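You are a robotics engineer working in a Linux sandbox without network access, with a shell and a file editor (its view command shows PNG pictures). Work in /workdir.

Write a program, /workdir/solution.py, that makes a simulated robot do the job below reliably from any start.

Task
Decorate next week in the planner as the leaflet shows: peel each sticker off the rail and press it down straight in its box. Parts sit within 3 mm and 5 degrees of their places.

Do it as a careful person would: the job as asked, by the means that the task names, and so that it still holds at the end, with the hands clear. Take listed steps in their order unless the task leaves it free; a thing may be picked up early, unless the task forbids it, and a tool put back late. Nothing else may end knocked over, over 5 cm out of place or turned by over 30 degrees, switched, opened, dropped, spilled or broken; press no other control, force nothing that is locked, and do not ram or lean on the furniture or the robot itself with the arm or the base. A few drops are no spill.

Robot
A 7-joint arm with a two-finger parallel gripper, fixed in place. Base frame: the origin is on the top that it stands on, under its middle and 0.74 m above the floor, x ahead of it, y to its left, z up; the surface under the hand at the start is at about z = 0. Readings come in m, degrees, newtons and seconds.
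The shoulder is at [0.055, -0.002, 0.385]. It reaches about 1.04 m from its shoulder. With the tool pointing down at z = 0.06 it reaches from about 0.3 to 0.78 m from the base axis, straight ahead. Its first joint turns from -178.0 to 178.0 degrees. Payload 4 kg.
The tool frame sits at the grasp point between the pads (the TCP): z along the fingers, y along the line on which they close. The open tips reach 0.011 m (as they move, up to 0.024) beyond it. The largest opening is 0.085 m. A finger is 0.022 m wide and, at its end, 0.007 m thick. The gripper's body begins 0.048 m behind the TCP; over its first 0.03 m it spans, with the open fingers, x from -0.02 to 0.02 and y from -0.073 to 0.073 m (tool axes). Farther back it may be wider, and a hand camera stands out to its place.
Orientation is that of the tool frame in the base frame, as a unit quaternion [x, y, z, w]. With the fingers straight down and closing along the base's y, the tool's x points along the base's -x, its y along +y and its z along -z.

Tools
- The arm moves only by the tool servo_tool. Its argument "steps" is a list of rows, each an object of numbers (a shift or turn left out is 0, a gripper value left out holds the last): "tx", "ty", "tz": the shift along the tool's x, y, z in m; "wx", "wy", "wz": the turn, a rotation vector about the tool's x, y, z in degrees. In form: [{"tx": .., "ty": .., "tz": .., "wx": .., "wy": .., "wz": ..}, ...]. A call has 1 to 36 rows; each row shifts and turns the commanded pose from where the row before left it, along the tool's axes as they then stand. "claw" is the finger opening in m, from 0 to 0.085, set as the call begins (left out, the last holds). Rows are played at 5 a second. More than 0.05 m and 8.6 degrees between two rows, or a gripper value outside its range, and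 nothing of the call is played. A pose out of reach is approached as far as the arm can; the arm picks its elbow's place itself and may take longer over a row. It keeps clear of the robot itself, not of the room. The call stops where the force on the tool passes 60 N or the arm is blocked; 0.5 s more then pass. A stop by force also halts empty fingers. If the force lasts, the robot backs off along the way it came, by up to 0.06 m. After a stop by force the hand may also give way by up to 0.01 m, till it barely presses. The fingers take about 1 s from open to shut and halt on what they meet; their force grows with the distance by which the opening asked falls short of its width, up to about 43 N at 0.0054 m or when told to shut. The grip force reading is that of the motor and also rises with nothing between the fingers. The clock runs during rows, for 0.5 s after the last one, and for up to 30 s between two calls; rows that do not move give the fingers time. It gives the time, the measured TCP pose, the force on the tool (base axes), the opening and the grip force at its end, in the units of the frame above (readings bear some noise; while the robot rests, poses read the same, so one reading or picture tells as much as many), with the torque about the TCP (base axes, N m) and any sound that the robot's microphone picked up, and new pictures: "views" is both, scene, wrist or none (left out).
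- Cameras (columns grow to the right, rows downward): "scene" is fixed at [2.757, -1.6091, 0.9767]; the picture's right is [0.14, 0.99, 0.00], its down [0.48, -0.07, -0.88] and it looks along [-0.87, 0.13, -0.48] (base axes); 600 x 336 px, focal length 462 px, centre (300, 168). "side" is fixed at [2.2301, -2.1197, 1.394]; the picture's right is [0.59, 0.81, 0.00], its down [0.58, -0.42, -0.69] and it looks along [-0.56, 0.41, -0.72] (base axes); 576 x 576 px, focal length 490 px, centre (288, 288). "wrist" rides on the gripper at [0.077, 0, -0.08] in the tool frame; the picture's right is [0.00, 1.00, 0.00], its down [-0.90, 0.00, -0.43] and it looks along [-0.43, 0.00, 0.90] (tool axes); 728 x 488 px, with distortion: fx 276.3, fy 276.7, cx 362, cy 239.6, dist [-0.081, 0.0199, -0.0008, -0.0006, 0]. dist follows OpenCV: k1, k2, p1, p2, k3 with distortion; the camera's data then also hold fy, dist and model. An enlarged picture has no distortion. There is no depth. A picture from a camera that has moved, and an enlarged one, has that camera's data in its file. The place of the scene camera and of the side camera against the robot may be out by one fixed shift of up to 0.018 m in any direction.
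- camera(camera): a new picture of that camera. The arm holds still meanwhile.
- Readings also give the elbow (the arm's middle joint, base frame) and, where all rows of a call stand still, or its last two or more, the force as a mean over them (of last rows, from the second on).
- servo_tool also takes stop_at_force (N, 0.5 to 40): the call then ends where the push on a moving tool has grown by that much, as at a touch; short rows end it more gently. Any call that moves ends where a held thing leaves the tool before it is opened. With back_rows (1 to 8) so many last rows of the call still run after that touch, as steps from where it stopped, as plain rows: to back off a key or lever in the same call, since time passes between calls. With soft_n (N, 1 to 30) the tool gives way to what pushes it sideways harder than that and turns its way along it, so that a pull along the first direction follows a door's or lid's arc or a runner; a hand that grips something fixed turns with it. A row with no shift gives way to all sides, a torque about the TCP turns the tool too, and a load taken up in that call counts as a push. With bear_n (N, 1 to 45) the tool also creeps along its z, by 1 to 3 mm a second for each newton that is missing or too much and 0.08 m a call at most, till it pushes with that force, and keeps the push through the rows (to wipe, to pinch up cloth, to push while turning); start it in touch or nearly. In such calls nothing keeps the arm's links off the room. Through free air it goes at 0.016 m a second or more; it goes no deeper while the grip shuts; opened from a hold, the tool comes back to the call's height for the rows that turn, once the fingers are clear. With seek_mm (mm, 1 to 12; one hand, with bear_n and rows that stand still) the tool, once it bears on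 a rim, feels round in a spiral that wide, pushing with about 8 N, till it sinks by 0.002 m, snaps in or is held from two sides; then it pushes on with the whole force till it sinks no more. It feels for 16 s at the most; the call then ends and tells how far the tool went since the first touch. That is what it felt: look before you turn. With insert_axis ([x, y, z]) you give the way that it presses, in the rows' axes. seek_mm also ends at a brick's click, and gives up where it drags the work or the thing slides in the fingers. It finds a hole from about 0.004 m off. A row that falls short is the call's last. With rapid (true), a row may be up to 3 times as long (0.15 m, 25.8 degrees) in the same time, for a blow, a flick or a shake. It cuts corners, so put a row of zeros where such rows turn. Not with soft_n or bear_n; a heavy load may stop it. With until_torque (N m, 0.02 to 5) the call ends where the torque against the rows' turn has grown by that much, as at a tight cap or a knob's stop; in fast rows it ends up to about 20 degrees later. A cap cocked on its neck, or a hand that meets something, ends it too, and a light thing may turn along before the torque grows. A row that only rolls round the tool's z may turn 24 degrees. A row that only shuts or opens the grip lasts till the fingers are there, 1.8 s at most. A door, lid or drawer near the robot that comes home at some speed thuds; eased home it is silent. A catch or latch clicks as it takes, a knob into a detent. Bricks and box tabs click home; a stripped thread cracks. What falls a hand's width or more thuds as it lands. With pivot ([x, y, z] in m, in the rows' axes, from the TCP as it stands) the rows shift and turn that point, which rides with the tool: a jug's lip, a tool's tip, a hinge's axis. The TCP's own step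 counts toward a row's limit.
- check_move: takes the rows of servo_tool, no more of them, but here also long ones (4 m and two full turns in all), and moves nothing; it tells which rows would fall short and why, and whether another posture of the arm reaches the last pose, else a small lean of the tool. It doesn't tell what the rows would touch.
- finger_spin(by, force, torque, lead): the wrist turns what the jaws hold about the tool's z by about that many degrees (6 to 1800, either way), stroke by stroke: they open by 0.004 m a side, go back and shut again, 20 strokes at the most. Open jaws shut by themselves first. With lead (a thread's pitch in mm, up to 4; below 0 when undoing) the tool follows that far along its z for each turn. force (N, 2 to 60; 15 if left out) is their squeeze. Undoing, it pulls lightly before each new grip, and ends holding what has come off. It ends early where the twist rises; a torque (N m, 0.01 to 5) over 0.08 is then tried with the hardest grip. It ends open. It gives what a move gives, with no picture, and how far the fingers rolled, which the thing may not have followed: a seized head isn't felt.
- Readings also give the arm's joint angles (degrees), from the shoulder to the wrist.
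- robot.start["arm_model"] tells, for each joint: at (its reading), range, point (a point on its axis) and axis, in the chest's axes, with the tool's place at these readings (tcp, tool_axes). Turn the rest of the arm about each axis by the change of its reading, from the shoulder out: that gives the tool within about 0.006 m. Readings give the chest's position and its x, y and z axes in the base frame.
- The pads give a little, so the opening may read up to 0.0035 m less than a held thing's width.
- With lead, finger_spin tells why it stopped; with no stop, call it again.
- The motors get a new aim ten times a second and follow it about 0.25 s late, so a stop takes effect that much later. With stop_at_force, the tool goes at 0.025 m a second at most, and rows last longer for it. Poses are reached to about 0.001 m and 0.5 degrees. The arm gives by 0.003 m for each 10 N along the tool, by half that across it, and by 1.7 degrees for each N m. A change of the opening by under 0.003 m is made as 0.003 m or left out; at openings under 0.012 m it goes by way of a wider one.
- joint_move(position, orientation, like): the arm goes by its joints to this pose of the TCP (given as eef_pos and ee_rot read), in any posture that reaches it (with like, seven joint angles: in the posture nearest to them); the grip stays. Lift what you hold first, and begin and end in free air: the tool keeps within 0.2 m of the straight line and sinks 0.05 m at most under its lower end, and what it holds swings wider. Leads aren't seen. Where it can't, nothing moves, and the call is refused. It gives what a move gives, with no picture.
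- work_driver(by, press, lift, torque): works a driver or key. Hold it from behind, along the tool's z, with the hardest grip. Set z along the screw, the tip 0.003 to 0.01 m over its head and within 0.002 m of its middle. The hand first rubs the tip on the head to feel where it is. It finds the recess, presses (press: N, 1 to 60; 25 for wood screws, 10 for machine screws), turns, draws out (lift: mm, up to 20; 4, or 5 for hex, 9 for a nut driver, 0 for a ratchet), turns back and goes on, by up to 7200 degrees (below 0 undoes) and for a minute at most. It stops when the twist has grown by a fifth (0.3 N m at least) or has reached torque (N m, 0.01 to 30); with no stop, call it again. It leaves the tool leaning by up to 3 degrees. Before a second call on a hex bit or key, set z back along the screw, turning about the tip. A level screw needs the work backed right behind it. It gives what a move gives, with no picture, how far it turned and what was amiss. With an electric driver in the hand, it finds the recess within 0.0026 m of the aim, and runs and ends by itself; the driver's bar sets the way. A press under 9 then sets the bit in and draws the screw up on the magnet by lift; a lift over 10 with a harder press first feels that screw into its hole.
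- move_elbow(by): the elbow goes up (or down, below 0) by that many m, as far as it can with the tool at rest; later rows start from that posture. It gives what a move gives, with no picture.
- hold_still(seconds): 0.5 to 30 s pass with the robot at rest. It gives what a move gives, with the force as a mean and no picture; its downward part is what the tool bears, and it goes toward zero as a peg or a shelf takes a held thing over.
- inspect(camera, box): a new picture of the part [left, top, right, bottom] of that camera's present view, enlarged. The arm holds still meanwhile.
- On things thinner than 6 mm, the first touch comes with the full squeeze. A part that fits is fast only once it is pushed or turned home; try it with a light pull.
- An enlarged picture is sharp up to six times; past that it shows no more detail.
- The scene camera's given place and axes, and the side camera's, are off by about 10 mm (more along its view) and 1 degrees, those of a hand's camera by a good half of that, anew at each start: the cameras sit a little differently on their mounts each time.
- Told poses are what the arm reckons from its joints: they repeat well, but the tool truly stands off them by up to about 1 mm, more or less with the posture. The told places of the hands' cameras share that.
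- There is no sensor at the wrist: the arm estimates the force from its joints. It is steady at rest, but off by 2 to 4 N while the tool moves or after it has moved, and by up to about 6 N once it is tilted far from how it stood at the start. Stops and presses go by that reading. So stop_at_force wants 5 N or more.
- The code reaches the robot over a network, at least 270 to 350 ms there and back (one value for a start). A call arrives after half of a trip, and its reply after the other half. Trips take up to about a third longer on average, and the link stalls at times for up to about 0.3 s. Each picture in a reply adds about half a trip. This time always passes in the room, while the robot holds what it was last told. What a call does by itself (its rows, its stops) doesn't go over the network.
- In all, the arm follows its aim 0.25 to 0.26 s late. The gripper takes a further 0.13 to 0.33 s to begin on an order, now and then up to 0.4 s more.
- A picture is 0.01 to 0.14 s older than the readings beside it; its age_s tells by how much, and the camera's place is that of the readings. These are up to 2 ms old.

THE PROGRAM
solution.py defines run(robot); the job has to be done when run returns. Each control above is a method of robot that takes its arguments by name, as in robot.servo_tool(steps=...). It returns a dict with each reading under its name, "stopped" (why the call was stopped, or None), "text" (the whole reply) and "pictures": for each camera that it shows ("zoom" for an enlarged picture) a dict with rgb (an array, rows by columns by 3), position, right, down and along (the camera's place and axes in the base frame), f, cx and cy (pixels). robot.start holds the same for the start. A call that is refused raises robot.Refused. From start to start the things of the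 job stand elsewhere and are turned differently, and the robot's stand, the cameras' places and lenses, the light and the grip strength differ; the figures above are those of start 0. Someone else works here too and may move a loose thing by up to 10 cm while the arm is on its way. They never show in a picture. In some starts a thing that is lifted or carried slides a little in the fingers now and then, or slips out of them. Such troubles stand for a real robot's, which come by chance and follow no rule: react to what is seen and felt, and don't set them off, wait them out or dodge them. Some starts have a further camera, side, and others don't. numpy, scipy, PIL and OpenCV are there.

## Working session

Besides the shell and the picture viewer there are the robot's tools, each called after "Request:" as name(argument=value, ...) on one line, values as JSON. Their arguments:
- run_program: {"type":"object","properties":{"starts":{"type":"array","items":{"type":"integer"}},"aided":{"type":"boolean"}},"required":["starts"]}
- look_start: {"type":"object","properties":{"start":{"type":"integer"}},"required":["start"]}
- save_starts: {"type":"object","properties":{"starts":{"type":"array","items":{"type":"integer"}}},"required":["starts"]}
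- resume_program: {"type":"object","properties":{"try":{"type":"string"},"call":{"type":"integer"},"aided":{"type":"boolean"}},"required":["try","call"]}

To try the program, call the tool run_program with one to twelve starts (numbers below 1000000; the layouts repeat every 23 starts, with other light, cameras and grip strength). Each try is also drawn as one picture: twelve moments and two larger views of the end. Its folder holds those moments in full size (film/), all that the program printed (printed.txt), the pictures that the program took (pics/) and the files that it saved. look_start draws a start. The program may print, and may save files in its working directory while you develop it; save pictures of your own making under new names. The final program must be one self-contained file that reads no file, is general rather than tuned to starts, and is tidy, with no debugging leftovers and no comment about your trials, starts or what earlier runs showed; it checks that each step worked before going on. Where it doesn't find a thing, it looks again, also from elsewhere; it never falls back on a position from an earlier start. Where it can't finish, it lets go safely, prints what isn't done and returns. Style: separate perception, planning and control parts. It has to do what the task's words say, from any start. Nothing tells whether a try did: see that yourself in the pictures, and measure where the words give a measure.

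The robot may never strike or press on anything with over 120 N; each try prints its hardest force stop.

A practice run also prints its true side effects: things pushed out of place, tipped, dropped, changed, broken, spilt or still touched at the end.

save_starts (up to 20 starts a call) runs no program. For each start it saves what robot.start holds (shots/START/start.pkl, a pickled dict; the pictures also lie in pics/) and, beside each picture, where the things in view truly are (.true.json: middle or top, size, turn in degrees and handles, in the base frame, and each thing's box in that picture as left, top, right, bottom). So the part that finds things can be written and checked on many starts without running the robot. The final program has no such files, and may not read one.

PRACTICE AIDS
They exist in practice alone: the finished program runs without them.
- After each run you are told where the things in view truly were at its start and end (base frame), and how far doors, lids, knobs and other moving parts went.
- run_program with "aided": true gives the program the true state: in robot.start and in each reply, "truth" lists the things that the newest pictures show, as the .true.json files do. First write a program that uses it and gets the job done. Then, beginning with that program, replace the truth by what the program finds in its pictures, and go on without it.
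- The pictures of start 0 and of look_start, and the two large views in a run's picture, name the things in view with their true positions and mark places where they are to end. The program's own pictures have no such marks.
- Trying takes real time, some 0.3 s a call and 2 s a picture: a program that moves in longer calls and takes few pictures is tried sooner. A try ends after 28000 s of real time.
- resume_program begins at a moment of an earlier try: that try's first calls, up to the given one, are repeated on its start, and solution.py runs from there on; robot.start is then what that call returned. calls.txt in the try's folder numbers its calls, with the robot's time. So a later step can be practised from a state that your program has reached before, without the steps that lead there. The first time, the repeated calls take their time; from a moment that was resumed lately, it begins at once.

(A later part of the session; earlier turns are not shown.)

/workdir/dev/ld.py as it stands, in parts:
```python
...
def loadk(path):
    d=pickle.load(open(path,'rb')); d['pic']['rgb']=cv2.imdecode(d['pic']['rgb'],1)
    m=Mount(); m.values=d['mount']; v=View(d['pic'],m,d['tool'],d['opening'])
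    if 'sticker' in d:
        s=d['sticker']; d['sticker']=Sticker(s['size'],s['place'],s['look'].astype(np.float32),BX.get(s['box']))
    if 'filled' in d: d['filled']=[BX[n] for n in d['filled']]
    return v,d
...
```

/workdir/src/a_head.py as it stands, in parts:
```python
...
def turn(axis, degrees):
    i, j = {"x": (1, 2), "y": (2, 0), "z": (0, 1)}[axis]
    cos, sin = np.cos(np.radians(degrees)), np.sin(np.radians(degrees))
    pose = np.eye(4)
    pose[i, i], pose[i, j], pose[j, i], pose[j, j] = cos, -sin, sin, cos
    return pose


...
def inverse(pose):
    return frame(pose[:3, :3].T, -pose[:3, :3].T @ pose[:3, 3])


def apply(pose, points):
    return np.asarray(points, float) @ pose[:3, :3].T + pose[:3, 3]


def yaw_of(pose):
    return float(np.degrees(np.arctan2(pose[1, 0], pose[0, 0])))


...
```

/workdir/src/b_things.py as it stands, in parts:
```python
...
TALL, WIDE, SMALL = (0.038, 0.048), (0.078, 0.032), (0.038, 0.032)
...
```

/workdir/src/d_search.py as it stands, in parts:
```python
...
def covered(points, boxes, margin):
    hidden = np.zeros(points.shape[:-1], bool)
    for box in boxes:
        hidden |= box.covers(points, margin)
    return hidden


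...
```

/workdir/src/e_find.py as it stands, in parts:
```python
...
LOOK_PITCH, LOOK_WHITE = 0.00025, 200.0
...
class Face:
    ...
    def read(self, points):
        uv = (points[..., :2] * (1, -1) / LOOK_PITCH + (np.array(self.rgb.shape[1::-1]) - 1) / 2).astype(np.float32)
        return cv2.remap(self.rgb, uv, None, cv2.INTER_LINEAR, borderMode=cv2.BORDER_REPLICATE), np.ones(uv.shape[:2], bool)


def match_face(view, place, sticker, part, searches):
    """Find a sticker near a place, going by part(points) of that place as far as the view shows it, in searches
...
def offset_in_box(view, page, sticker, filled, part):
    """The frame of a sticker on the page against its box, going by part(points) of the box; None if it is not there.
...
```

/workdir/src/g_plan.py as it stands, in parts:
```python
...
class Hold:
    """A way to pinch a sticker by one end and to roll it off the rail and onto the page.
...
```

```bash
cd /workdir; cat dev/t55.py; cat dev/harness.py; cat dev/ld.py; cat dev/sub.py
```

```text
exec(open('ld.py').read())
import pickle
def mat2(pitch, filled):
    grid = plane_grid(PAGES_HALF[0] + 0.05, PAGES_HALF[1] + 0.024, pitch)
    rgb = np.where(on_pages(grid)[..., None], (200, 203, 206), (50, 85, 75))
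    return Pattern(cv2.GaussianBlur(rgb.astype(np.float32), (0, 0), 0.8), ~covered(grid, filled, 0.005) & (grid[...,1]>-PAGES_HALF[1]-0.009), pitch, tone)
out=[]
for fn in sorted(glob.glob('../runs/029*/*seat*.pkl')+glob.glob('../runs/030*/*seat*.pkl')+glob.glob('../runs/029*/*lies*.pkl')):
    v,d=loadk(fn); s=d['sticker']; P=d['page']; fl=d['filled']+[s.box]
    r=dict(fn=fn,size=s.size,box=s.box.name,hold=d['hold'],op=d['opening'])
    sc,rough=mat2(0.004,fl).find(v,[P],(0.11,0.11),0.1); r['rough']=(sc,(inverse(P)@rough)[:2,3])
    t=[t for t in d['truth'] if t.get('size') and abs(t['centre'][0]-(P@s.box.place)[0,3])<0.017 and abs(t['centre'][1]-(P@s.box.place)[1,3])<0.017 and 'sticker' in t['name']]
    if t: r['T']=(inverse(P@s.box.place)@level(*t[0]['centre'],t[0]['yaw'])); r['t']=t[0]['tilt']
    if d['hold'] is not None:
        h=Hold(s.size,round(d['hold'][0]),d['hold'][1],1)
        for k in (0.3,0.7,1.0):
            part=lambda p:(apply(inverse(h.strip),p)[...,1]>h.bend+k*h.piece)&~covered(apply(s.box.place,p),set(d['filled'])-{s.box},0.002)
            r[k]=match_face(v,P@s.box.place,s,part,((0.001,range(-12,13,2),0.012),(LOOK_PITCH,np.arange(-2,2.1,0.4),0.0015)))
    out.append(r)
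pickle.dump(out,open('../tmp/t55.pkl','wb'))


# ---- dev harness
import pickle, time as _time, traceback
np.set_printoptions(precision=2, suppress=True, linewidth=170)
_LOG = open("log.txt", "w"); _CALLS = open("mycalls.txt", "w"); _S = dict(n=0, truth={}, pics=0, job=None, t=0, name='', t0=_time.time(), fresh=set())
def log(*a): print('[%d %.0fs]' % (_S['n'], _S['t']), *a, file=_LOG, flush=True)
def fmt(T): return 'None' if T is None else '(%.1f %.1f %.1f | %.1f)' % (*(T[:3, 3] * 1000), yaw_of(T))
_STD = ('time', 'eef_pos', 'ee_rot', 'wrist_force', 'mean force', 'moment', 'finger_gap', 'gripper_force', 'joint angles', 'elbow', "joints allow a turn about the tool's z of", 'chest position', 'chest axes')
class _Proxy:
    def __init__(s, r):
        s.r = r; s.start = r.start; s.Refused = r.Refused; s.note(r.start)
    def note(s, rep):
        _S['t'] = rep.get('time', _S['t'])
        if rep.get('truth'):
            _S['fresh'] = {t['name'] for t in rep['truth']}
            for t in rep['truth']: _S['truth'][t['name']] = t
    def __getattr__(s, k):
        f = getattr(s.r, k)
        def g(**kw):
            _S['n'] += 1; t0, c0 = _time.time(), _time.process_time()
            try: rep = f(**kw)
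            except s.Refused as e:
                log('REFUSED', k, str(e)[:200]); raise
            s.note(rep); print(_S['n'], k, len(kw.get('steps', [])), 'sim %.1f' % _S['t'], 'at %.1f took %.1f cpu %.1f' % (t0 - _S['t0'], _time.time() - t0, c0), rep.get('eef_pos'), rep.get('wrist_force'), rep.get('finger_gap'), (rep.get('stopped') or '')[:50], file=_CALLS, flush=True)
            st = rep.get('stopped')
            if st and 'as much as was asked' not in st: log('STOP', k, st[:90], rep.get('wrist_force'))
            odd = [l for l in rep.get('text', '').split('\n') if l and l.split(':')[0] not in _STD and k not in ('camera', 'inspect') and not l.startswith('stopped')]
            if odd: log('TEXT', k, ' | '.join(odd)[:200])
            return rep
        return g
def true_page():
    t = _S['truth'].get('open weekly planner')
    if t: return level(*t['centre'][:2], 0.02, t['yaw'])
_NAMES = {'SAT row 3': 'blue', 'MON row 2': 'yellow', 'WED row 3': 'green', 'THU row 2': 'black', 'NOTES row 1': 'teal', 'SUN row 2': 'red', 'FRI row 1': 'pink', 'TUE row 1': 'brown', 'SAT-SUN strip': 'purple', 'MON-TUE strip': 'orange'}
def true_of(sticker):
    for n, t in _S['truth'].items():
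        if sticker.box and n.startswith(_NAMES.get(sticker.box.name, '?')) and n in _S['fresh']: return t
def true_err(sticker):
    t, P = true_of(sticker), true_page()
    if t is None or P is None: return ''
    return 'TRUE ' + fmt(inverse(P @ sticker.box.place) @ level(*t['centre'], t['yaw'])) + ' tilt %g z %s' % (t['tilt'], np.round(np.array(t['foot_top_z']) * 1000))
def wrap(owner, name, after=None, before=None):
    f = owner[name] if isinstance(owner, dict) else getattr(owner, name)
    def g(*a, **k):
        if before: before(*a, **k)
        r = f(*a, **k)
        if after: after(r, *a, **k)
        return r
    if isinstance(owner, dict): owner[name] = g
    else: setattr(owner, name, g)
G = globals()
_view_init = View.__init__
def _vi(s, picture, mount=None, tool=None, opening=0.0):
    _view_init(s, picture, mount, tool, opening); s.picture, s.opening, s.n = picture, opening, _S['n']
View.__init__ = _vi
def keep(view, tag, **extra):
    pic = dict(view.picture); pic['rgb'] = cv2.imencode('.png', pic['rgb'])[1]
    pickle.dump(dict(pic=pic, tool=view.tool, opening=view.opening, mount=view.mount.values, truth=[_S['truth'][n] for n in _S['fresh']], **extra), open('%03d_%s.pkl' % (view.n, tag), 'wb'))
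def sd(s): return dict(size=s.size, place=s.place, look=s.look.astype(np.float16), box=s.box and s.box.name)
wrap(G, 'guess_planner', lambda r, *a: log('guess %.2f' % r[0], fmt(r[1])))
wrap(G, 'spot_planner', lambda r, v, *a: (log('spot', fmt(r), 'true', fmt(true_page())), keep(v, 'spot')))
wrap(G, 'find_planner', lambda r, v, g, *a: (log(' planner', fmt(r[0]), r[1] and len(r[1].rays)), r[0] is None and keep(v, 'noplanner', guess=g)))
wrap(G, 'calibrate', lambda r, *a: log('calib', r[0] * 1000, fmt(r[1]), 'misfit %.1f' % (r[2] * 1000)))
wrap(G, 'find_rail', lambda r, v, g: log('rail at', fmt(None if r is None else inverse(g) @ r), _S['face']))
wrap(G, 'find_leaflet', lambda r, v, p: (log('leaflet', fmt(None if r is None else inverse(p) @ r), _S['face']), keep(v, 'leaflet', rail=p)))
wrap(G, 'read_leaflet', lambda r, *a: log('read', r and len(r)))
wrap(G, 'find_stickers', lambda r, v, p: (log('rail', ' '.join('%.1f/%.1f/%.1f' % (s.place[0, 3] * 1000, s.place[1, 3] * 1000, yaw_of(s.place)) for s in r)), keep(v, 'rail', rail=p)))
wrap(G, 'assign_boxes', lambda r, s, p: log('assign', [_NAMES.get(k.box and k.box.name) for k in s], 'left', [b.name for b in r][:3]))
wrap(G, 'plan_sticker', lambda p, *a: log('plan', p and '%d/%d side %d tilts %d/%d' % (yaw_of(p.hold.strip), p.hold.skew, np.sign((inverse(turn('z', -p.hold.skew)) @ p.hold.grip)[0, 0]), p.pick_tilt, p.lay_tilt), p and np.round(p.posture)))
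wrap(G, 'find_on_rail', lambda r, v, p, s: (log('on rail', fmt(None if r[0] is None else inverse(p @ s.place) @ r[0])), keep(v, 'onrail', rail=p, sticker=sd(s))))
wrap(Pattern, 'find', lambda r, *a: _S.update(face='%.2f' % r[0]))
wrap(G, 'track_planner', lambda r, v, p, f: (_S.update(fit=fmt(None if r is None else inverse(p @ f[-1].place) @ r @ f[-1].place) + ' ' + _S['face']), (r is None or apart(r, p)[0] > 0.002) and log('track', _S['fit']), r is None and keep(v, 'notrack', page=p, filled=[b.name for b in f])))
wrap(G, 'is_on_rail', lambda r, v, p, s: (log('still', r, _S['face'], _S['area']), r or keep(v, 'still', place=p, sticker=sd(s))))
wrap(G, 'match_face', lambda r, *a: _S.update(area='%.0f' % (r[2] * 1e6), face='%.2f' % r[0]))
def _oib(r, v, p, s, filled, part):
    whole = part is everything
    tag = 'lies' if whole else 'seat%d' % round(v.opening * 1000)
    t = true_of(s); h = _S['job'].hand
    tr = '' if t is None else 'T' + fmt(inverse(p @ s.box.place) @ level(*t['centre'], t['yaw'])) + ' t%g' % t['tilt']
    log(tag, _S['face'], fmt(r), 'a' + _S['area'], tr, 'pg', _S['fit'], 'lag %.1f' % ((h.pose[2, 3] - h.aim[2, 3]) * 1000), true_err(s) if whole else '')
    keep(v, tag, page=p, sticker=sd(s), filled=[b.name for b in filled], hold=None if whole else (yaw_of(part.__self__.strip), part.__self__.skew))
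wrap(G, 'offset_in_box', _oib)
wrap(Job, 'peel', lambda r, j, *a: log('peeled gap', j.hand.opening), lambda j, s, *a: log('=====', _NAMES.get(s.box.name), 'real %.0f' % (_time.time() - _S['t0'])))
wrap(Hand, 'press', lambda r, h, g, f: _S.setdefault('pr', []).append('%.1f/%.1f/%.0f' % ((h.pose[2, 3] - g[-1][2, 3]) * 1000, (h.pose[2, 3] - h.aim[2, 3]) * 1000, h.reading['wrist_force'][2])))
wrap(Job, 'press_down', lambda *a: log('presses', ' '.join(_S.pop('pr', []))))
wrap(Trouble, '__init__', before=lambda s, m: log('TROUBLE', m))
wrap(Job, '__init__', lambda r, j, *a: _S.update(job=j))
CAP = 1e9
def _cap(j, *a):
    if _time.time() - _S['t0'] > CAP: raise Trouble('time cap')
wrap(Job, 'make_fast', lambda r, j, *a: _cap(j))
_run = run
def run(robot):
    try: _run(_Proxy(robot))
    except Exception:
        log(traceback.format_exc()); print(traceback.format_exc()[-400:])
    log('end real %.0f' % (_time.time() - _S['t0']))
import glob,pickle,sys,os,time
for _f in sorted(glob.glob('/workdir/src/[a-y]_*.py')): exec(compile(open(_f).read(),_f,'exec'))
np.set_printoptions(precision=4, suppress=True, linewidth=170)
def loadv(path,mount=None,opening=0.0):
    d=pickle.load(open(path,'rb'))
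    tool=frame(Rotation.from_quat(d['ee_rot']).as_matrix(),d['eef_pos'])
    v=View(d['pic'],mount,tool,d.get('gap',opening)); v.truth=d.get('truth'); return v
def show(ims,cols=3,w=600,name='a'):
    out=[]
    for im in ims:
        im=np.clip(im,0,255).astype(np.uint8)
        if im.ndim==2: im=np.dstack([im]*3)
        out.append(cv2.resize(im,(w,max(1,int(im.shape[0]*w/im.shape[1]))),interpolation=cv2.INTER_AREA if w<im.shape[1] else cv2.INTER_LINEAR))
    h=max(i.shape[0] for i in out); out=[cv2.copyMakeBorder(i,0,h-i.shape[0]+2,0,2,0) for i in out]
    while len(out)%cols: out.append(out[0]*0)
    cv2.imwrite(f'/workdir/pics/{name}.png',np.vstack([np.hstack(out[i:i+cols]) for i in range(0,len(out),cols)])[:,:,::-1])
BX={b.name:b for b in BOXES}
def loadk(path):
    d=pickle.load(open(path,'rb')); d['pic']['rgb']=cv2.imdecode(d['pic']['rgb'],1)
    m=Mount(); m.values=d['mount']; v=View(d['pic'],m,d['tool'],d['opening'])
    if 'sticker' in d:
        s=d['sticker']; d['sticker']=Sticker(s['size'],s['place'],s['look'].astype(np.float32),BX.get(s['box']))
    if 'filled' in d: d['filled']=[BX[n] for n in d['filled']]
    return v,d
def fmt(T): return 'None' if T is None else '(%.1f %.1f %.1f | %.1f)' % (*(T[:3, 3] * 1000), yaw_of(T))
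import json
_CAM=frame(np.column_stack([(0,1,0),(-0.9026,0,-0.4305),(-0.4305,0,0.9026)]),(0.077,0,-0.08))
def loadp(path,mount,opening=0.0):
    j=json.load(open(path+'.json')); j['rgb']=cv2.imread(path+'.png')[:,:,::-1]
    m=Mount(); m.values=mount
    v=View(j,m); return View(j,m,v.told@inverse(_CAM),opening)
def overlay(v,P,marks=None):
    im=v.rgb.copy(); im[v.clear==0]=im[v.clear==0]*0.6+np.array([90,0,0])
    if marks is not None:
        for p,n in zip(v.pixels(apply(P,marks.points)),marks.normals): cv2.circle(im,tuple(np.round(p).astype(int)),2,(0,200,0) if n[0] else (255,0,255),-1)
    return im
def sub(path, old, new):
    path='/workdir/'+path
    s=open(path).read(); assert s.count(old)==1,(path,old,s.count(old)); open(path,'w').write(s.replace(old,new))
def between_(path, a, b, new):
    path='/workdir/'+path
    s=open(path).read(); i=s.index(a); j=s.index(b,i) if b else len(s); open(path,'w').write(s[:i]+new+s[j:])
```

```bash
cd /workdir/dev; cat > t57.py <<'E'
exec(open('ld.py').read())
R=pickle.load(open('../tmp/t55.pkl','rb'))
print(len(R))
ro=np.array([(r['rough'][0],*r['rough'][1]*1000) for r in R])
print('rough score pct',np.percentile(ro[:,0],[0,1,5,50]),'|x|',np.percentile(abs(ro[:,1]),[50,95,99,100]),'|y|',np.percentile(abs(ro[:,2]),[50,95,99,100]))
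for r in R:
    if np.hypot(*r['rough'][1])>0.012: print(r['fn'][8:],r['box'],r['rough'])
for size in (TALL,WIDE):
  for k in (0.3,0.7,1.0):
    rs=[r for r in R if r['size']==size and k in r and 'T' in r]
    for name,sel in (('flat',lambda r:r['t']<3),('lifted',lambda r:r['t']>=3)):
        q=[r for r in rs if sel(r)]
        hid=sum(r[k][0]==-1 for r in q); q=[r for r in q if r[k][0]>-1]
        if not q: continue
        sc=np.array([r[k][0] for r in q]); ar=np.array([r[k][2] for r in q])*1e6
        print(size,k,name,len(q),'hidden',hid,'score',np.percentile(sc,[0,2,10,50]).round(2),'area',np.percentile(ar,[0,10,50]).round(0),'small',(ar<220).sum())
E
python3 t57.py
```

```text
567
rough score pct [0.5059 0.5172 0.5393 0.6491] |x| [ 4.    4.    9.36 12.  ] |y| [ 4.    8.    9.36 16.  ]
029_start2/262_seat4.pkl SUN row 2 (0.6755742430686951, array([ 0.012, -0.   ]))
030_start11/314_seat5.pkl SUN row 2 (0.5941591262817383, array([0.004, 0.016]))
030_start11/316_seat13.pkl SUN row 2 (0.5950987935066223, array([0.004, 0.012]))
030_start18/277_seat0.pkl SUN row 2 (0.6526464819908142, array([ 0.012, -0.   ]))
030_start18/284_seat0.pkl SUN row 2 (0.6554104685783386, array([0.012, 0.   ]))
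030_start18/286_seat5.pkl SUN row 2 (0.659116804599762, array([0.012, 0.   ]))
030_start18/288_seat13.pkl SUN row 2 (0.6574620008468628, array([ 0.012, -0.   ]))
030_start4/535_seat0.pkl SAT-SUN strip (0.6025381088256836, array([0.004, 0.012]))
030_start42/411_seat4.pkl SAT-SUN strip (0.5998060703277588, array([-0.   ,  0.012]))
(0.038, 0.048) 0.3 flat 264 hidden 2 score [0.58 0.71 0.84 0.95] area [ 54. 239. 564.] small 21
(0.038, 0.048) 0.3 lifted 149 hidden 11 score [0.6  0.72 0.83 0.93] area [ 43. 173. 438.] small 26
(0.038, 0.048) 0.7 flat 263 hidden 3 score [0.58 0.7  0.83 0.95] area [ 48. 239. 524.] small 21
(0.038, 0.048) 0.7 lifted 147 hidden 13 score [0.6  0.75 0.84 0.94] area [ 56. 168. 412.] small 25
(0.038, 0.048) 1.0 flat 263 hidden 3 score [0.58 0.69 0.83 0.94] area [ 48. 233. 460.] small 23
(0.038, 0.048) 1.0 lifted 147 hidden 13 score [0.6  0.75 0.84 0.93] area [ 56. 163. 366.] small 31
(0.078, 0.032) 0.3 flat 23 hidden 0 score [0.92 0.93 0.95 0.96] area [1305. 1321. 1375.] small 0
(0.078, 0.032) 0.3 lifted 9 hidden 0 score [0.76 0.78 0.84 0.9 ] area [1310. 1319. 1364.] small 0
(0.078, 0.032) 0.7 flat 23 hidden 0 score [0.95 0.95 0.96 0.97] area [1010. 1069. 1072.] small 0
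(0.078, 0.032) 0.7 lifted 9 hidden 0 score [0.9  0.9  0.91 0.93] area [1066. 1068. 1072.] small 0
(0.078, 0.032) 1.0 flat 23 hidden 0 score [0.95 0.95 0.96 0.97] area [763. 825. 825.] small 0
(0.078, 0.032) 1.0 lifted 9 hidden 0 score [0.93 0.93 0.93 0.95] area [825. 825. 825.] small 0
```

```bash
cd /workdir/dev; cat > t58.py <<'E'
exec(open('ld.py').read())
R=pickle.load(open('../tmp/t55.pkl','rb'))
import collections,re
G=collections.defaultdict(list)
for r in R: G[(os.path.dirname(r['fn']),r['box'])].append(r)
out=collections.defaultdict(list)
for key,rs in G.items():
    rs.sort(key=lambda r:r['fn'])
    lies=[r for r in rs if 'lies' in r['fn']]
    if not lies: continue
    v,d=loadk(lies[-1]['fn']); s=d['sticker']
    e=offset_in_box(v,d['page'],s,d['filled'],everything)
    if e is None: continue
    seats=[r for r in rs if 'seat' in r['fn']]
    last0=max(i for i,r in enumerate(seats) if 'seat0' in r['fn'])
    for r in seats[last0:]:
        tag=re.search(r'seat\d+',r['fn'])[0]; tag={'seat4':'seat5'}.get(tag,tag)
        for k in (0.3,0.7,1.0):
            if r[k][0]>-1:
                dd=inverse(e)@r[k][1]
                out[(s.size,tag,k)].append((dd[0,3]*1000,dd[1,3]*1000,yaw_of(dd),r.get('t',0)))
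for key,v in sorted(out.items()):
    v=np.array(v); print(key,len(v),'mean',v[:,:3].mean(0).round(2),'sd',v[:,:3].std(0).round(2),'max',abs(v[:,:3]).max(0).round(1))
E
python3 t58.py
```

```text
((0.038, 0.048), 'seat0', 0.3) 54 mean [0.03 0.17 0.05] sd [0.27 0.46 0.56] max [0.8 1.5 1.6]
((0.038, 0.048), 'seat0', 0.7) 54 mean [0.01 0.18 0.01] sd [0.29 0.48 0.6 ] max [1.  1.5 1.6]
((0.038, 0.048), 'seat0', 1.0) 54 mean [0.02 0.21 0.07] sd [0.3  0.48 0.61] max [1.  1.5 2. ]
((0.038, 0.048), 'seat13', 0.3) 49 mean [ 0.01  0.26 -0.05] sd [0.35 0.3  0.69] max [1.  1.  2.4]
((0.038, 0.048), 'seat13', 0.7) 48 mean [ 0.02  0.21 -0.05] sd [0.33 0.27 0.81] max [1.  0.8 2.8]
((0.038, 0.048), 'seat13', 1.0) 48 mean [ 0.03  0.23 -0.04] sd [0.26 0.27 0.55] max [0.5 0.8 2. ]
((0.038, 0.048), 'seat3', 0.3) 1 mean [0.28 0.01 0.4 ] sd [0. 0. 0.] max [0.3 0.  0.4]
((0.038, 0.048), 'seat3', 0.7) 1 mean [ 0.04  0.01 -0.4 ] sd [0. 0. 0.] max [0.  0.  0.4]
((0.038, 0.048), 'seat3', 1.0) 1 mean [ 0.04  0.01 -0.4 ] sd [0. 0. 0.] max [0.  0.  0.4]
((0.038, 0.048), 'seat5', 0.3) 51 mean [ 0.03  0.15 -0.04] sd [0.28 0.29 0.54] max [0.8 0.8 1.6]
((0.038, 0.048), 'seat5', 0.7) 51 mean [ 0.02  0.15 -0.06] sd [0.25 0.28 0.53] max [0.5 0.8 1.2]
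((0.038, 0.048), 'seat5', 1.0) 51 mean [0.06 0.16 0.05] sd [0.25 0.31 0.55] max [0.5 1.  1.6]
```

```bash
cd /workdir; for s in 22 42 4; do awk '/=====/{p=($0~/purple|orange/)} p' runs/030_start$s/log.txt | grep -E "=====|seat|lies|TROUBLE|plan " | cut -c1-150; done
```

```text
[348 701s] ===== purple real 3862
[348 701s] plan 90/8 side 1 tilts 35/64 [ -8.  56.   0. 102. -62. -43. -61.]
[367 742s] seat0 0.96 (-1.2 -1.0 0.0 | 0.4) a1384 T(-7.1 -0.7 11.4 | 0.2) t0 pg (-0.2 0.3 -0.1 | -0.0) 0.97 lag 0.4 
[374 756s] seat0 0.97 (0.3 1.0 0.0 | -0.4) a1395 T(-5.4 1.4 11.4 | -0.1) t0 pg (-0.3 -0.3 -0.1 | -0.0) 0.96 lag 0.4 
[376 759s] seat5 0.97 (0.3 1.0 0.0 | -0.4) a1374 T(-4.0 1.5 10.3 | -0.1) t0 pg (0.1 -0.1 0.1 | 0.0) 0.97 lag 0.5 
[378 762s] seat13 0.97 (0.3 0.7 0.0 | -0.8) a1337 T(-2.6 1.5 9.3 | -0.1) t2 pg (0.0 -0.0 0.0 | 0.0) 0.98 lag 0.5 
[385 779s] lies 0.98 (0.3 1.0 0.0 | -0.4) a2469 T(1.2 1.3 -0.8 | -0.1) t0 pg (0.5 0.3 0.1 | -0.0) 0.93 lag 0.7 TRUE (-0.0 0.8 0.0 | 0.0) tilt 0 z [20.
[394 802s] lies 0.98 (0.3 1.0 0.0 | -0.4) a2469 T(1.2 1.3 -0.6 | -1.0) t0 pg (-0.0 -0.0 -0.0 | -0.0) 0.97 lag 0.5 TRUE (-0.0 0.8 0.0 | -1.0) tilt 0 z 
[394 802s] ===== orange real 5173
[394 802s] plan 90/14 side 1 tilts 26/56 [  44.   61.    0.  128. -100.  -62.  -94.]
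[415 845s] seat0 0.92 (-2.7 -1.0 0.0 | 0.4) a1366 T(-7.2 -0.3 10.4 | -0.1) t0 pg (-0.1 0.0 -0.1 | 0.0) 0.98 lag 0.5 
[422 858s] seat0 0.96 (0.5 0.5 0.0 | -0.4) a1391 T(-3.0 0.9 10.1 | -0.5) t0 pg (-0.1 -0.3 0.2 | 0.0) 0.95 lag 0.5 
[424 861s] seat5 0.90 (0.0 1.0 0.0 | 1.2) a1371 T(-1.6 1.0 10.2 | -0.5) t10 pg (-0.0 -0.1 0.1 | 0.0) 0.97 lag -0.5 
[426 865s] seat13 0.76 (-0.2 1.0 0.0 | 1.6) a1310 T(-0.4 1.0 9.3 | -0.5) t17 pg (0.3 0.0 -0.0 | -0.0) 0.98 lag 0.2 
[432 880s] lies 0.97 (0.5 0.2 0.0 | -0.4) a2469 T(1.8 1.0 -0.7 | -0.5) t0 pg (-0.1 0.6 0.0 | -0.0) 0.96 lag -0.4 TRUE (1.2 0.1 0.0 | 0.0) tilt 0 z [20
[441 904s] lies 0.97 (0.5 0.5 0.0 | -0.4) a2469 T(1.8 0.9 -0.5 | -0.5) t0 pg (-0.0 0.2 -0.2 | 0.0) 0.98 lag 0.5 TRUE (1.2 0.1 0.0 | 0.0) tilt 0 z [20.
[441 904s] TROUBLE time cap
[376 753s] ===== purple real 3103
[376 753s] plan -90/-8 side -1 tilts 35/50 [ 10.  53.   0. 130.  87. -56.  89.]
[395 794s] seat0 0.95 (1.7 -0.5 0.0 | -1.2) a1377 T(3.5 -0.3 9.7 | -0.7) t0 pg (0.5 0.1 0.1 | 0.1) 0.94 lag 0.3 
[402 807s] seat0 0.90 (2.2 -0.8 0.0 | -0.4) a1383 T(1.8 -0.3 9.8 | 0.4) t4 pg (0.1 -0.2 0.0 | 0.0) 0.94 lag 0.5 
[409 819s] seat0 0.96 (-1.0 -0.0 0.0 | 0.8) a1390 T(-0.2 0.8 9.8 | 1.3) t2 pg (-0.0 0.1 -0.0 | 0.0) 0.94 lag 0.6 
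[411 822s] seat4 0.93 (-1.3 -0.5 0.0 | 2.8) a1383 T(-2.2 0.7 9.6 | 1.3) t8 pg (-0.0 0.1 0.2 | 0.0) 0.95 lag -1.1 
[413 825s] seat13 0.86 (-1.2 -1.0 0.0 | 4.0) a1361 T(-2.3 0.6 8.7 | 1.3) t15 pg (0.1 0.1 0.1 | -0.0) 0.95 lag 0.0 
[419 840s] lies 0.98 (-1.7 0.3 0.0 | 1.2) a2469 T(-3.7 1.3 0.6 | 1.3) t0 pg (-0.5 -0.7 0.2 | 0.0) 0.96 lag 0.6 TRUE (-2.2 -0.1 1.0 | 1.0) tilt 0 z [20
[428 863s] lies 0.98 (-2.0 0.3 0.0 | 1.2) a2469 T(-3.5 1.6 -0.3 | 1.3) t0 pg (-0.3 -0.3 0.1 | -0.0) 0.96 lag 0.3 TRUE (-2.2 -0.1 0.0 | 1.0) tilt 0 z [
[428 863s] ===== orange real 4291
[428 863s] plan -90/-8 side -1 tilts 35/64 [ 52.  59.   0.  93.  71. -41.  51.]
[447 905s] seat0 0.93 (2.2 0.7 0.0 | -0.8) a1382 T(7.5 1.2 11.9 | -0.6) t0 pg (0.1 0.6 -0.1 | -0.1) 0.96 lag 0.3 
[454 919s] seat0 0.96 (0.5 0.3 0.0 | 0.4) a1391 T(5.5 0.8 11.9 | 0.6) t0 pg (-0.1 -0.1 -0.1 | -0.0) 0.98 lag 0.4 
[456 922s] seat5 0.96 (1.0 0.3 0.0 | 0.4) a1384 T(4.6 0.7 10.9 | 0.6) t0 pg (-0.1 0.1 -0.1 | 0.0) 0.98 lag -0.1 
[458 925s] seat13 0.96 (1.2 0.0 0.0 | 0.8) a1364 T(2.6 0.6 9.9 | 0.6) t3 pg (-0.0 0.0 -0.1 | -0.0) 0.98 lag -0.2 
[465 942s] lies 0.97 (1.0 0.5 0.0 | 0.4) a2469 T(-0.5 0.9 -0.2 | 0.7) t0 pg (-0.9 -0.3 0.0 | -0.1) 0.96 lag -0.4 TRUE (1.3 0.1 0.0 | 1.0) tilt 0 z [20
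[474 964s] lies 0.97 (1.0 0.5 0.0 | 0.4) a2469 T(0.2 0.9 -0.1 | 0.6) t0 pg (0.3 -0.0 -0.1 | 0.0) 0.96 lag -0.4 TRUE (2.3 0.1 0.0 | 1.0) tilt 0 z [20. 
[474 964s] TROUBLE time cap
[500 1034s] ===== purple real 4665
[500 1034s] plan -90/-8 side -1 tilts 35/56 [-32.  53.  -0. 136.  81. -56.  95.]
[520 1078s] seat0 0.89 (3.5 -2.2 0.0 | -1.2) a1321 T(5.3 2.8 8.8 | 0.6) t4 pg (-0.0 0.1 0.9 | 0.0) 0.93 lag 0.5 
[527 1091s] seat0 0.97 (-3.8 0.9 0.0 | 0.8) a1305 T(1.3 4.4 8.8 | 1.6) t0 pg (0.1 -0.2 0.8 | -0.0) 0.91 lag 0.6 
[535 1106s] seat0 0.90 (3.2 -0.2 0.0 | -0.8) a1345 T(5.5 4.4 9.3 | 0.6) t4 pg (0.0 0.1 0.3 | 0.1) 0.92 lag 0.5 
[539 1115s] TROUBLE it does not stay in its box
[555 1146s] plan -90/-8 side -1 tilts 35/50 [ -3.  73.   0.  37. 136. -57. -17.]
[567 1171s] TROUBLE the planner is not where it was
[579 1201s] plan -90/-8 side -1 tilts 35/50 [ -3.  73.   0.  37. 136. -57. -17.]
[591 1226s] TROUBLE the planner is not where it was
[603 1256s] plan -90/-8 side -1 tilts 35/50 [ -3.  73.   0.  38. 136. -57. -17.]
[615 1280s] TROUBLE the planner is not where it was
[618 1290s] TROUBLE the sticker for SAT-SUN strip stays in the fingers
```

```bash
cd /workdir/dev; cat > t59.py <<'E'
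exec(open('ld.py').read())
R=pickle.load(open('../tmp/t55.pkl','rb'))
for r in R:
    if r['size']==WIDE and r['hold'] is not None:
        v,d=loadk(r['fn']); s=d['sticker']; P=d['page']; h=Hold(s.size,round(d['hold'][0]),d['hold'][1],1)
        res=[]
        for a,b in ((0.2,0.6),(0.6,1.0),(1.0,2.3)):
            def part(p):
                y=(apply(inverse(h.strip),p)[...,1]-h.bend)/h.piece
                return (y>a)&(y<b)&~covered(apply(s.box.place,p),set(d['filled'])-{s.box},0.002)
            sc,e,ar=match_face(v,P@s.box.place,s,part,((0.001,range(-12,13,2),0.012),(LOOK_PITCH,np.arange(-2,2.1,0.4),0.0015)))
            c=apply(h.strip,(0,h.bend+h.piece*(a+min(b,2))/2,0))
            res.append('%.2f (%.1f %.1f|%.1f)'%(sc,*((apply(e,c)-c)[:2]*1000),yaw_of(e)))
        cam=(inverse(P@s.box.place)@v.pose)[:3,3]*1000
        print(r['fn'][8:],d['hold'][0].__round__(),*res,'t',r.get('t'),'cam',cam.round())
E
python3 t59.py
```

```text
030_start11/442_seat0.pkl -90 0.82 (1.5 0.7|0.8) 0.98 (0.5 0.9|0.8) 0.97 (0.7 0.9|0.4) t 0 cam [-81.  30. 112.]
030_start11/444_seat5.pkl -90 0.84 (1.5 0.7|1.2) 0.98 (0.7 0.9|0.8) 0.97 (0.7 0.9|0.4) t 0 cam [-81.  30. 112.]
030_start11/446_seat13.pkl -90 0.98 (1.2 0.7|0.8) 0.98 (0.7 0.9|0.8) 0.97 (0.7 0.9|0.4) t 2 cam [-81.  30. 112.]
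030_start18/407_seat0.pkl 90 0.94 (-1.7 -0.3|-0.8) 0.98 (-1.7 -0.3|0.8) 0.98 (-1.7 -0.2|-0.8) t 1 cam [ 19.  49. 131.]
030_start18/414_seat0.pkl 90 0.87 (0.5 -0.0|-0.8) 0.98 (0.5 -0.1|-1.2) 0.98 (0.5 0.1|-0.8) t 0 cam [ 22.  49. 131.]
030_start18/416_seat5.pkl 90 0.85 (0.5 -0.0|-0.8) 0.98 (0.5 0.1|-0.8) 0.98 (0.5 0.1|-0.8) t 0 cam [ 21.  49. 131.]
030_start18/418_seat13.pkl 90 0.97 (0.2 -0.1|-2.0) 0.98 (0.5 -0.1|0.4) 0.98 (0.3 0.1|-0.8) t 2 cam [ 21.  49. 131.]
030_start22/367_seat0.pkl 90 0.82 (-2.0 -1.2|-4.0) 0.98 (-1.0 -1.1|0.8) 0.97 (-1.2 -1.1|0.8) t 0 cam [ 62.  43. 110.]
030_start22/374_seat0.pkl 90 0.86 (-0.0 0.9|-1.2) 0.98 (0.3 0.9|-1.2) 0.97 (0.0 1.1|-0.8) t 0 cam [ 64.  44. 110.]
030_start22/376_seat5.pkl 90 0.87 (-0.0 0.9|-1.2) 0.98 (0.3 1.1|-0.8) 0.97 (0.3 1.2|-0.4) t 0 cam [ 63.  44. 110.]
030_start22/378_seat13.pkl 90 0.98 (0.0 0.7|-0.8) 0.98 (0.3 0.9|-0.8) 0.97 (0.3 1.2|-0.4) t 2 cam [ 63.  44. 110.]
030_start22/415_seat0.pkl 90 0.63 (-3.0 -1.7|1.2) 0.97 (-11.7 -1.0|0.8) 0.95 (-2.7 -1.0|0.4) t 0 cam [ 79.  32. 107.]
030_start22/422_seat0.pkl 90 0.86 (-8.7 0.0|-0.4) 0.97 (-8.5 0.6|-0.4) 0.96 (0.5 0.7|-0.4) t 0 cam [ 83.  32. 107.]
030_start22/424_seat5.pkl 90 0.96 (-11.0 -0.4|0.8) 0.93 (-9.7 0.1|-0.4) 0.96 (0.5 0.9|-0.8) t 10 cam [ 82.  32. 106.]
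030_start22/426_seat13.pkl 90 0.91 (4.5 -0.5|2.8) 0.83 (7.5 -0.0|0.8) 0.96 (0.5 0.7|-0.4) t 17 cam [ 82.  32. 107.]
030_start3/373_seat0.pkl 90 0.80 (-2.3 -1.1|-3.6) 0.97 (-1.2 -1.1|0.8) 0.96 (-1.5 -1.2|0.4) t 0 cam [ 67.  52. 121.]
030_start3/380_seat0.pkl 90 0.96 (1.7 -0.1|-0.8) 0.98 (1.8 0.2|-0.8) 0.96 (2.0 0.4|0.0) t 3 cam [ 69.  53. 120.]
030_start3/388_seat0.pkl 90 0.83 (-1.5 -0.1|-4.0) 0.97 (-0.5 -0.1|0.8) 0.96 (-0.5 -0.1|0.8) t 0 cam [ 66.  53. 118.]
030_start3/390_seat5.pkl 90 0.91 (-1.3 -0.0|-1.2) 0.97 (-1.0 -0.1|0.8) 0.96 (-1.2 -0.1|-0.4) t 0 cam [ 66.  53. 118.]
030_start3/392_seat13.pkl 90 0.97 (-1.5 -0.3|-0.8) 0.97 (-1.0 -0.1|1.2) 0.96 (-1.2 -0.1|-0.4) t 2 cam [ 66.  53. 118.]
030_start4/520_seat0.pkl -90 0.97 (1.0 -1.7|-0.8) 0.97 (2.6 -2.2|0.0) 0.93 (4.3 -2.8|-0.8) t 4 cam [-82.  41.  89.]
030_start4/527_seat0.pkl -90 0.98 (-3.8 0.7|0.4) 0.97 (-3.5 1.1|0.8) 0.97 (-3.5 1.3|0.8) t 0 cam [-86.  42.  89.]
030_start4/535_seat0.pkl -90 0.95 (1.3 -0.0|0.8) 0.96 (2.2 -0.4|0.0) 0.93 (4.0 -0.6|0.0) t 4 cam [-82.  42.  89.]
030_start42/395_seat0.pkl -90 0.83 (2.8 -0.7|-0.8) 0.96 (1.7 -0.6|0.0) 0.96 (2.0 -1.1|-1.2) t 0 cam [-95.  51. 101.]
030_start42/402_seat0.pkl -90 0.97 (0.3 -0.5|0.8) 0.96 (1.2 -0.7|0.8) 0.93 (3.3 -1.0|0.4) t 4 cam [-98.  50. 101.]
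030_start42/409_seat0.pkl -90 0.97 (-1.7 0.2|-0.4) 0.97 (-1.3 0.1|0.8) 0.95 (-0.8 0.3|-0.4) t 2 cam [-100.   49.  101.]
030_start42/411_seat4.pkl -90 0.95 (1.0 -0.9|2.4) 0.96 (-1.0 0.1|2.8) 0.95 (-1.5 0.8|1.2) t 8 cam [-101.   49.   99.]
030_start42/413_seat13.pkl -90 0.93 (4.3 -2.0|1.6) 0.94 (-0.1 0.1|8.0) 0.95 (-1.8 0.8|1.2) t 15 cam [-101.   49.  100.]
030_start42/447_seat0.pkl -90 0.60 (11.0 0.6|-0.4) 0.97 (2.2 0.7|-0.4) 0.96 (2.2 0.3|-0.4) t 0 cam [-68.  51. 118.]
030_start42/454_seat0.pkl -90 0.73 (9.5 0.5|-0.4) 0.97 (9.7 0.6|0.4) 0.96 (0.7 0.4|0.4) t 0 cam [-70.  49. 118.]
030_start42/456_seat5.pkl -90 0.72 (10.0 0.3|-0.4) 0.97 (10.2 0.6|0.4) 0.96 (1.0 0.2|0.4) t 0 cam [-70.  49. 118.]
030_start42/458_seat13.pkl -90 0.97 (1.5 0.2|0.8) 0.97 (1.2 0.1|0.8) 0.96 (1.0 0.2|0.4) t 3 cam [-70.  49. 117.]
```

```bash
cd /workdir/dev; cat > t60.py <<'E'
exec(open('ld.py').read())
R=pickle.load(open('../tmp/t55.pkl','rb'))
import collections
A=collections.defaultdict(list); first={}
for r in R:
    if r['hold'] is None: continue
    tag=r['fn'].split('_')[-1][:-4]
    if r['size']==TALL: A[(abs(r['hold'][1]),tag if tag in('seat0','seat13') else 'seat5')].append(r[1.0][2]*1e6)
    k=(os.path.dirname(r['fn']),r['box'])
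    if k not in first: first[k]=r
for k,v in sorted(A.items()): print(k,len(v),np.percentile(v,[0,25,50]).round())
for size in (TALL,WIDE):
    E=[]
    for k,r in first.items():
        if r['size']==size and r[1.0][0]>0:
            h=turn('z',r['hold'][0]); e=inverse(h)@r[1.0][1]@h
            E.append((np.sign(r['hold'][1]),e[0,3]*1000,e[1,3]*1000,yaw_of(e)))
    E=np.array(E); print(size,len(E),'mean',E[:,1:].mean(0),'sd',E[:,1:].std(0),'dist pct',np.percentile(np.hypot(E[:,1],E[:,2]),[50,75,90,100]))
    for s in (-1,0,1):
        q=E[E[:,0]==s]
        if len(q): print('  skew sign',s,len(q),q[:,1:].mean(0),q[:,1:].std(0))
E
python3 t60.py
```

```text
(0, 'seat0') 47 [469. 525. 551.]
(0, 'seat13') 26 [291. 379. 410.]
(0, 'seat5') 31 [396. 479. 500.]
(8, 'seat0') 15 [437. 503. 526.]
(8, 'seat13') 13 [277. 336. 366.]
(8, 'seat5') 13 [378. 448. 483.]
(15, 'seat0') 25 [412. 454. 470.]
(15, 'seat13') 16 [226. 267. 275.]
(15, 'seat5') 18 [331. 385. 399.]
(18, 'seat0') 13 [479. 501. 519.]
(18, 'seat13') 3 [286. 301. 315.]
(18, 'seat5') 8 [369. 431. 459.]
(21, 'seat0') 8 [452. 474. 479.]
(21, 'seat13') 6 [178. 260. 269.]
(21, 'seat5') 7 [338. 399. 415.]
(25, 'seat0') 12 [363. 418. 452.]
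(25, 'seat13') 9 [201. 211. 212.]
(25, 'seat5') 10 [321. 341. 370.]
(30, 'seat0') 17 [307. 369. 415.]
(30, 'seat13') 8 [111. 147. 167.]
(30, 'seat5') 10 [255. 267. 289.]
(38, 'seat0') 9 [251. 309. 344.]
(38, 'seat13') 7 [48. 77. 84.]
(38, 'seat5') 6 [162. 210. 244.]
(45, 'seat0') 11 [118. 240. 368.]
(45, 'seat13') 7 [12. 26. 67.]
(45, 'seat5') 8 [119. 162. 246.]
(50, 'seat0') 11 [271. 316. 342.]
(50, 'seat13') 7 [21. 24. 56.]
(50, 'seat5') 8 [172. 193. 232.]
(55, 'seat0') 9 [223. 248. 281.]
(55, 'seat13') 4 [ 0. 16. 26.]
(55, 'seat5') 8 [  5. 139. 181.]
(60, 'seat0') 7 [127. 184. 248.]
(60, 'seat13') 5 [0. 0. 3.]
(60, 'seat5') 5 [ 29. 101. 101.]
(0.038, 0.048) 113 mean [-0.0581 -0.4793  0.0496] sd [0.8775 1.0763 0.543 ] dist pct [1.2514 1.7658 2.2946 3.25  ]
  skew sign -1 37 [-0.0642 -0.331  -0.1622] [0.8229 1.1759 0.5048]
  skew sign 0 27 [-0.5068 -1.0323 -0.0148] [0.8877 0.9    0.4143]
  skew sign 1 49 [ 0.1937 -0.2865  0.2449] [0.8099 0.979  0.5646]
(0.078, 0.032) 8 mean [-0.1711  2.0579 -0.15  ] sd [1.0718 1.0205 0.691 ] dist pct [1.9315 2.4387 3.4717 4.9243]
  skew sign -1 4 [ 0.4286  2.3156 -0.5   ] [1.2454 1.2741 0.5916]
  skew sign 1 4 [-0.7709  1.8001  0.2   ] [0.1646 0.5715 0.6   ]
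```

```bash
cd /workdir; ls runs/033_start1/pics | tail -4; grep -E "calib|planner \(" runs/033_start1/log.txt | tail -4; grep calib runs/033_start1/log.txt; tail -8 runs/033_start1/mycalls.txt; ls runs/*/*notrack* ; ls runs/033_start39/pics | tail -2; grep -E "calib" runs/033_start39/log.txt;  grep -c "out of reach" runs/029*/log.txt runs/030*/log.txt
```

```text
105_wrist.json
105_wrist.png
110_wrist.json
110_wrist.png
[16 39s]  planner (531.7 403.4 20.7 | 179.9) 146
[18 44s]  planner (532.1 403.6 20.8 | 179.9) 147
[65 146s]  planner (531.8 405.3 20.9 | 179.4) 137
[67 151s]  planner (531.9 405.5 20.5 | 179.4) 140
[13 31s] calib [-1.31 -3.56  4.49 -6.63 -6.39 -4.58] (532.1 403.4 20.5 | 179.9) misfit 0.4
[13 31s] calib [-1.31 -3.56  4.49 -6.65 -6.37 -4.64] (532.1 403.4 20.5 | 179.9) misfit 0.4
83 servo_tool 4 sim 185.7 at 375.7 took 7.9 cpu 21.3 [0.6892, 0.3396, 0.0796] [-0.7, 1.0, -1.4] 0.0004 
84 servo_tool 5 sim 187.5 at 383.7 took 7.3 cpu 21.3 [0.6893, 0.3543, 0.069] [0.7, -0.9, -2.3] 0.0004 
85 servo_tool 14 sim 191.3 at 391.0 took 12.6 cpu 21.4 [0.6873, 0.3683, 0.047] [0.6, -1.7, 0.3] 0.0004 
86 camera 0 sim 191.3 at 403.5 took 2.3 cpu 21.4 None None None 
87 servo_tool 3 sim 193.5 at 406.1 took 5.8 cpu 21.6 [0.6875, 0.3672, 0.0468] [-1.0, -0.7, -0.9] 0.0004 
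88 servo_tool 6 sim 195.6 at 412.0 took 4.4 cpu 21.6 [0.6872, 0.3649, 0.1547] [-1.1, -1.0, -1.7] 0.0004 
89 servo_tool 3 sim 197.6 at 416.4 took 3.7 cpu 21.6 [0.6871, 0.3653, 0.1555] [-0.7, -0.7, -2.3] 0.04 
90 servo_tool 5 sim 199.5 at 420.1 took 2.6 cpu 21.6 [0.6864, 0.363, 0.2544] [-1.6, -0.4, -2.4] 0.04 
runs/028_start7/082_notrack.pkl
runs/028_start7/102_notrack.pkl
runs/028_start7/122_notrack.pkl
runs/030_start4/567_notrack.pkl
runs/030_start4/591_notrack.pkl
runs/030_start4/615_notrack.pkl
runs/030_start6/125_notrack.pkl
runs/030_start6/162_notrack.pkl
runs/030_start6/179_notrack.pkl
runs/030_start6/196_notrack.pkl
runs/030_start6/214_notrack.pkl
232_wrist.json
232_wrist.png
[18 47s] calib [-1.52  5.23  6.03 -1.5   9.62 -5.07] (519.0 46.9 20.9 | 0.0) misfit 0.4
[18 47s] calib [-1.52  5.23  6.03 -1.5   9.62 -5.08] (519.0 46.9 20.9 | 0.0) misfit 0.4
runs/029_start0/log.txt:0
runs/029_start1/log.txt:0
runs/029_start12/log.txt:0
runs/029_start16/log.txt:0
runs/029_start19/log.txt:0
runs/029_start2/log.txt:0
runs/029_start5/log.txt:0
runs/029_start7/log.txt:0
runs/030_start11/log.txt:0
runs/030_start18/log.txt:0
runs/030_start22/log.txt:0
runs/030_start3/log.txt:0
runs/030_start39/log.txt:0
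runs/030_start4/log.txt:0
runs/030_start42/log.txt:0
runs/030_start6/log.txt:0
```

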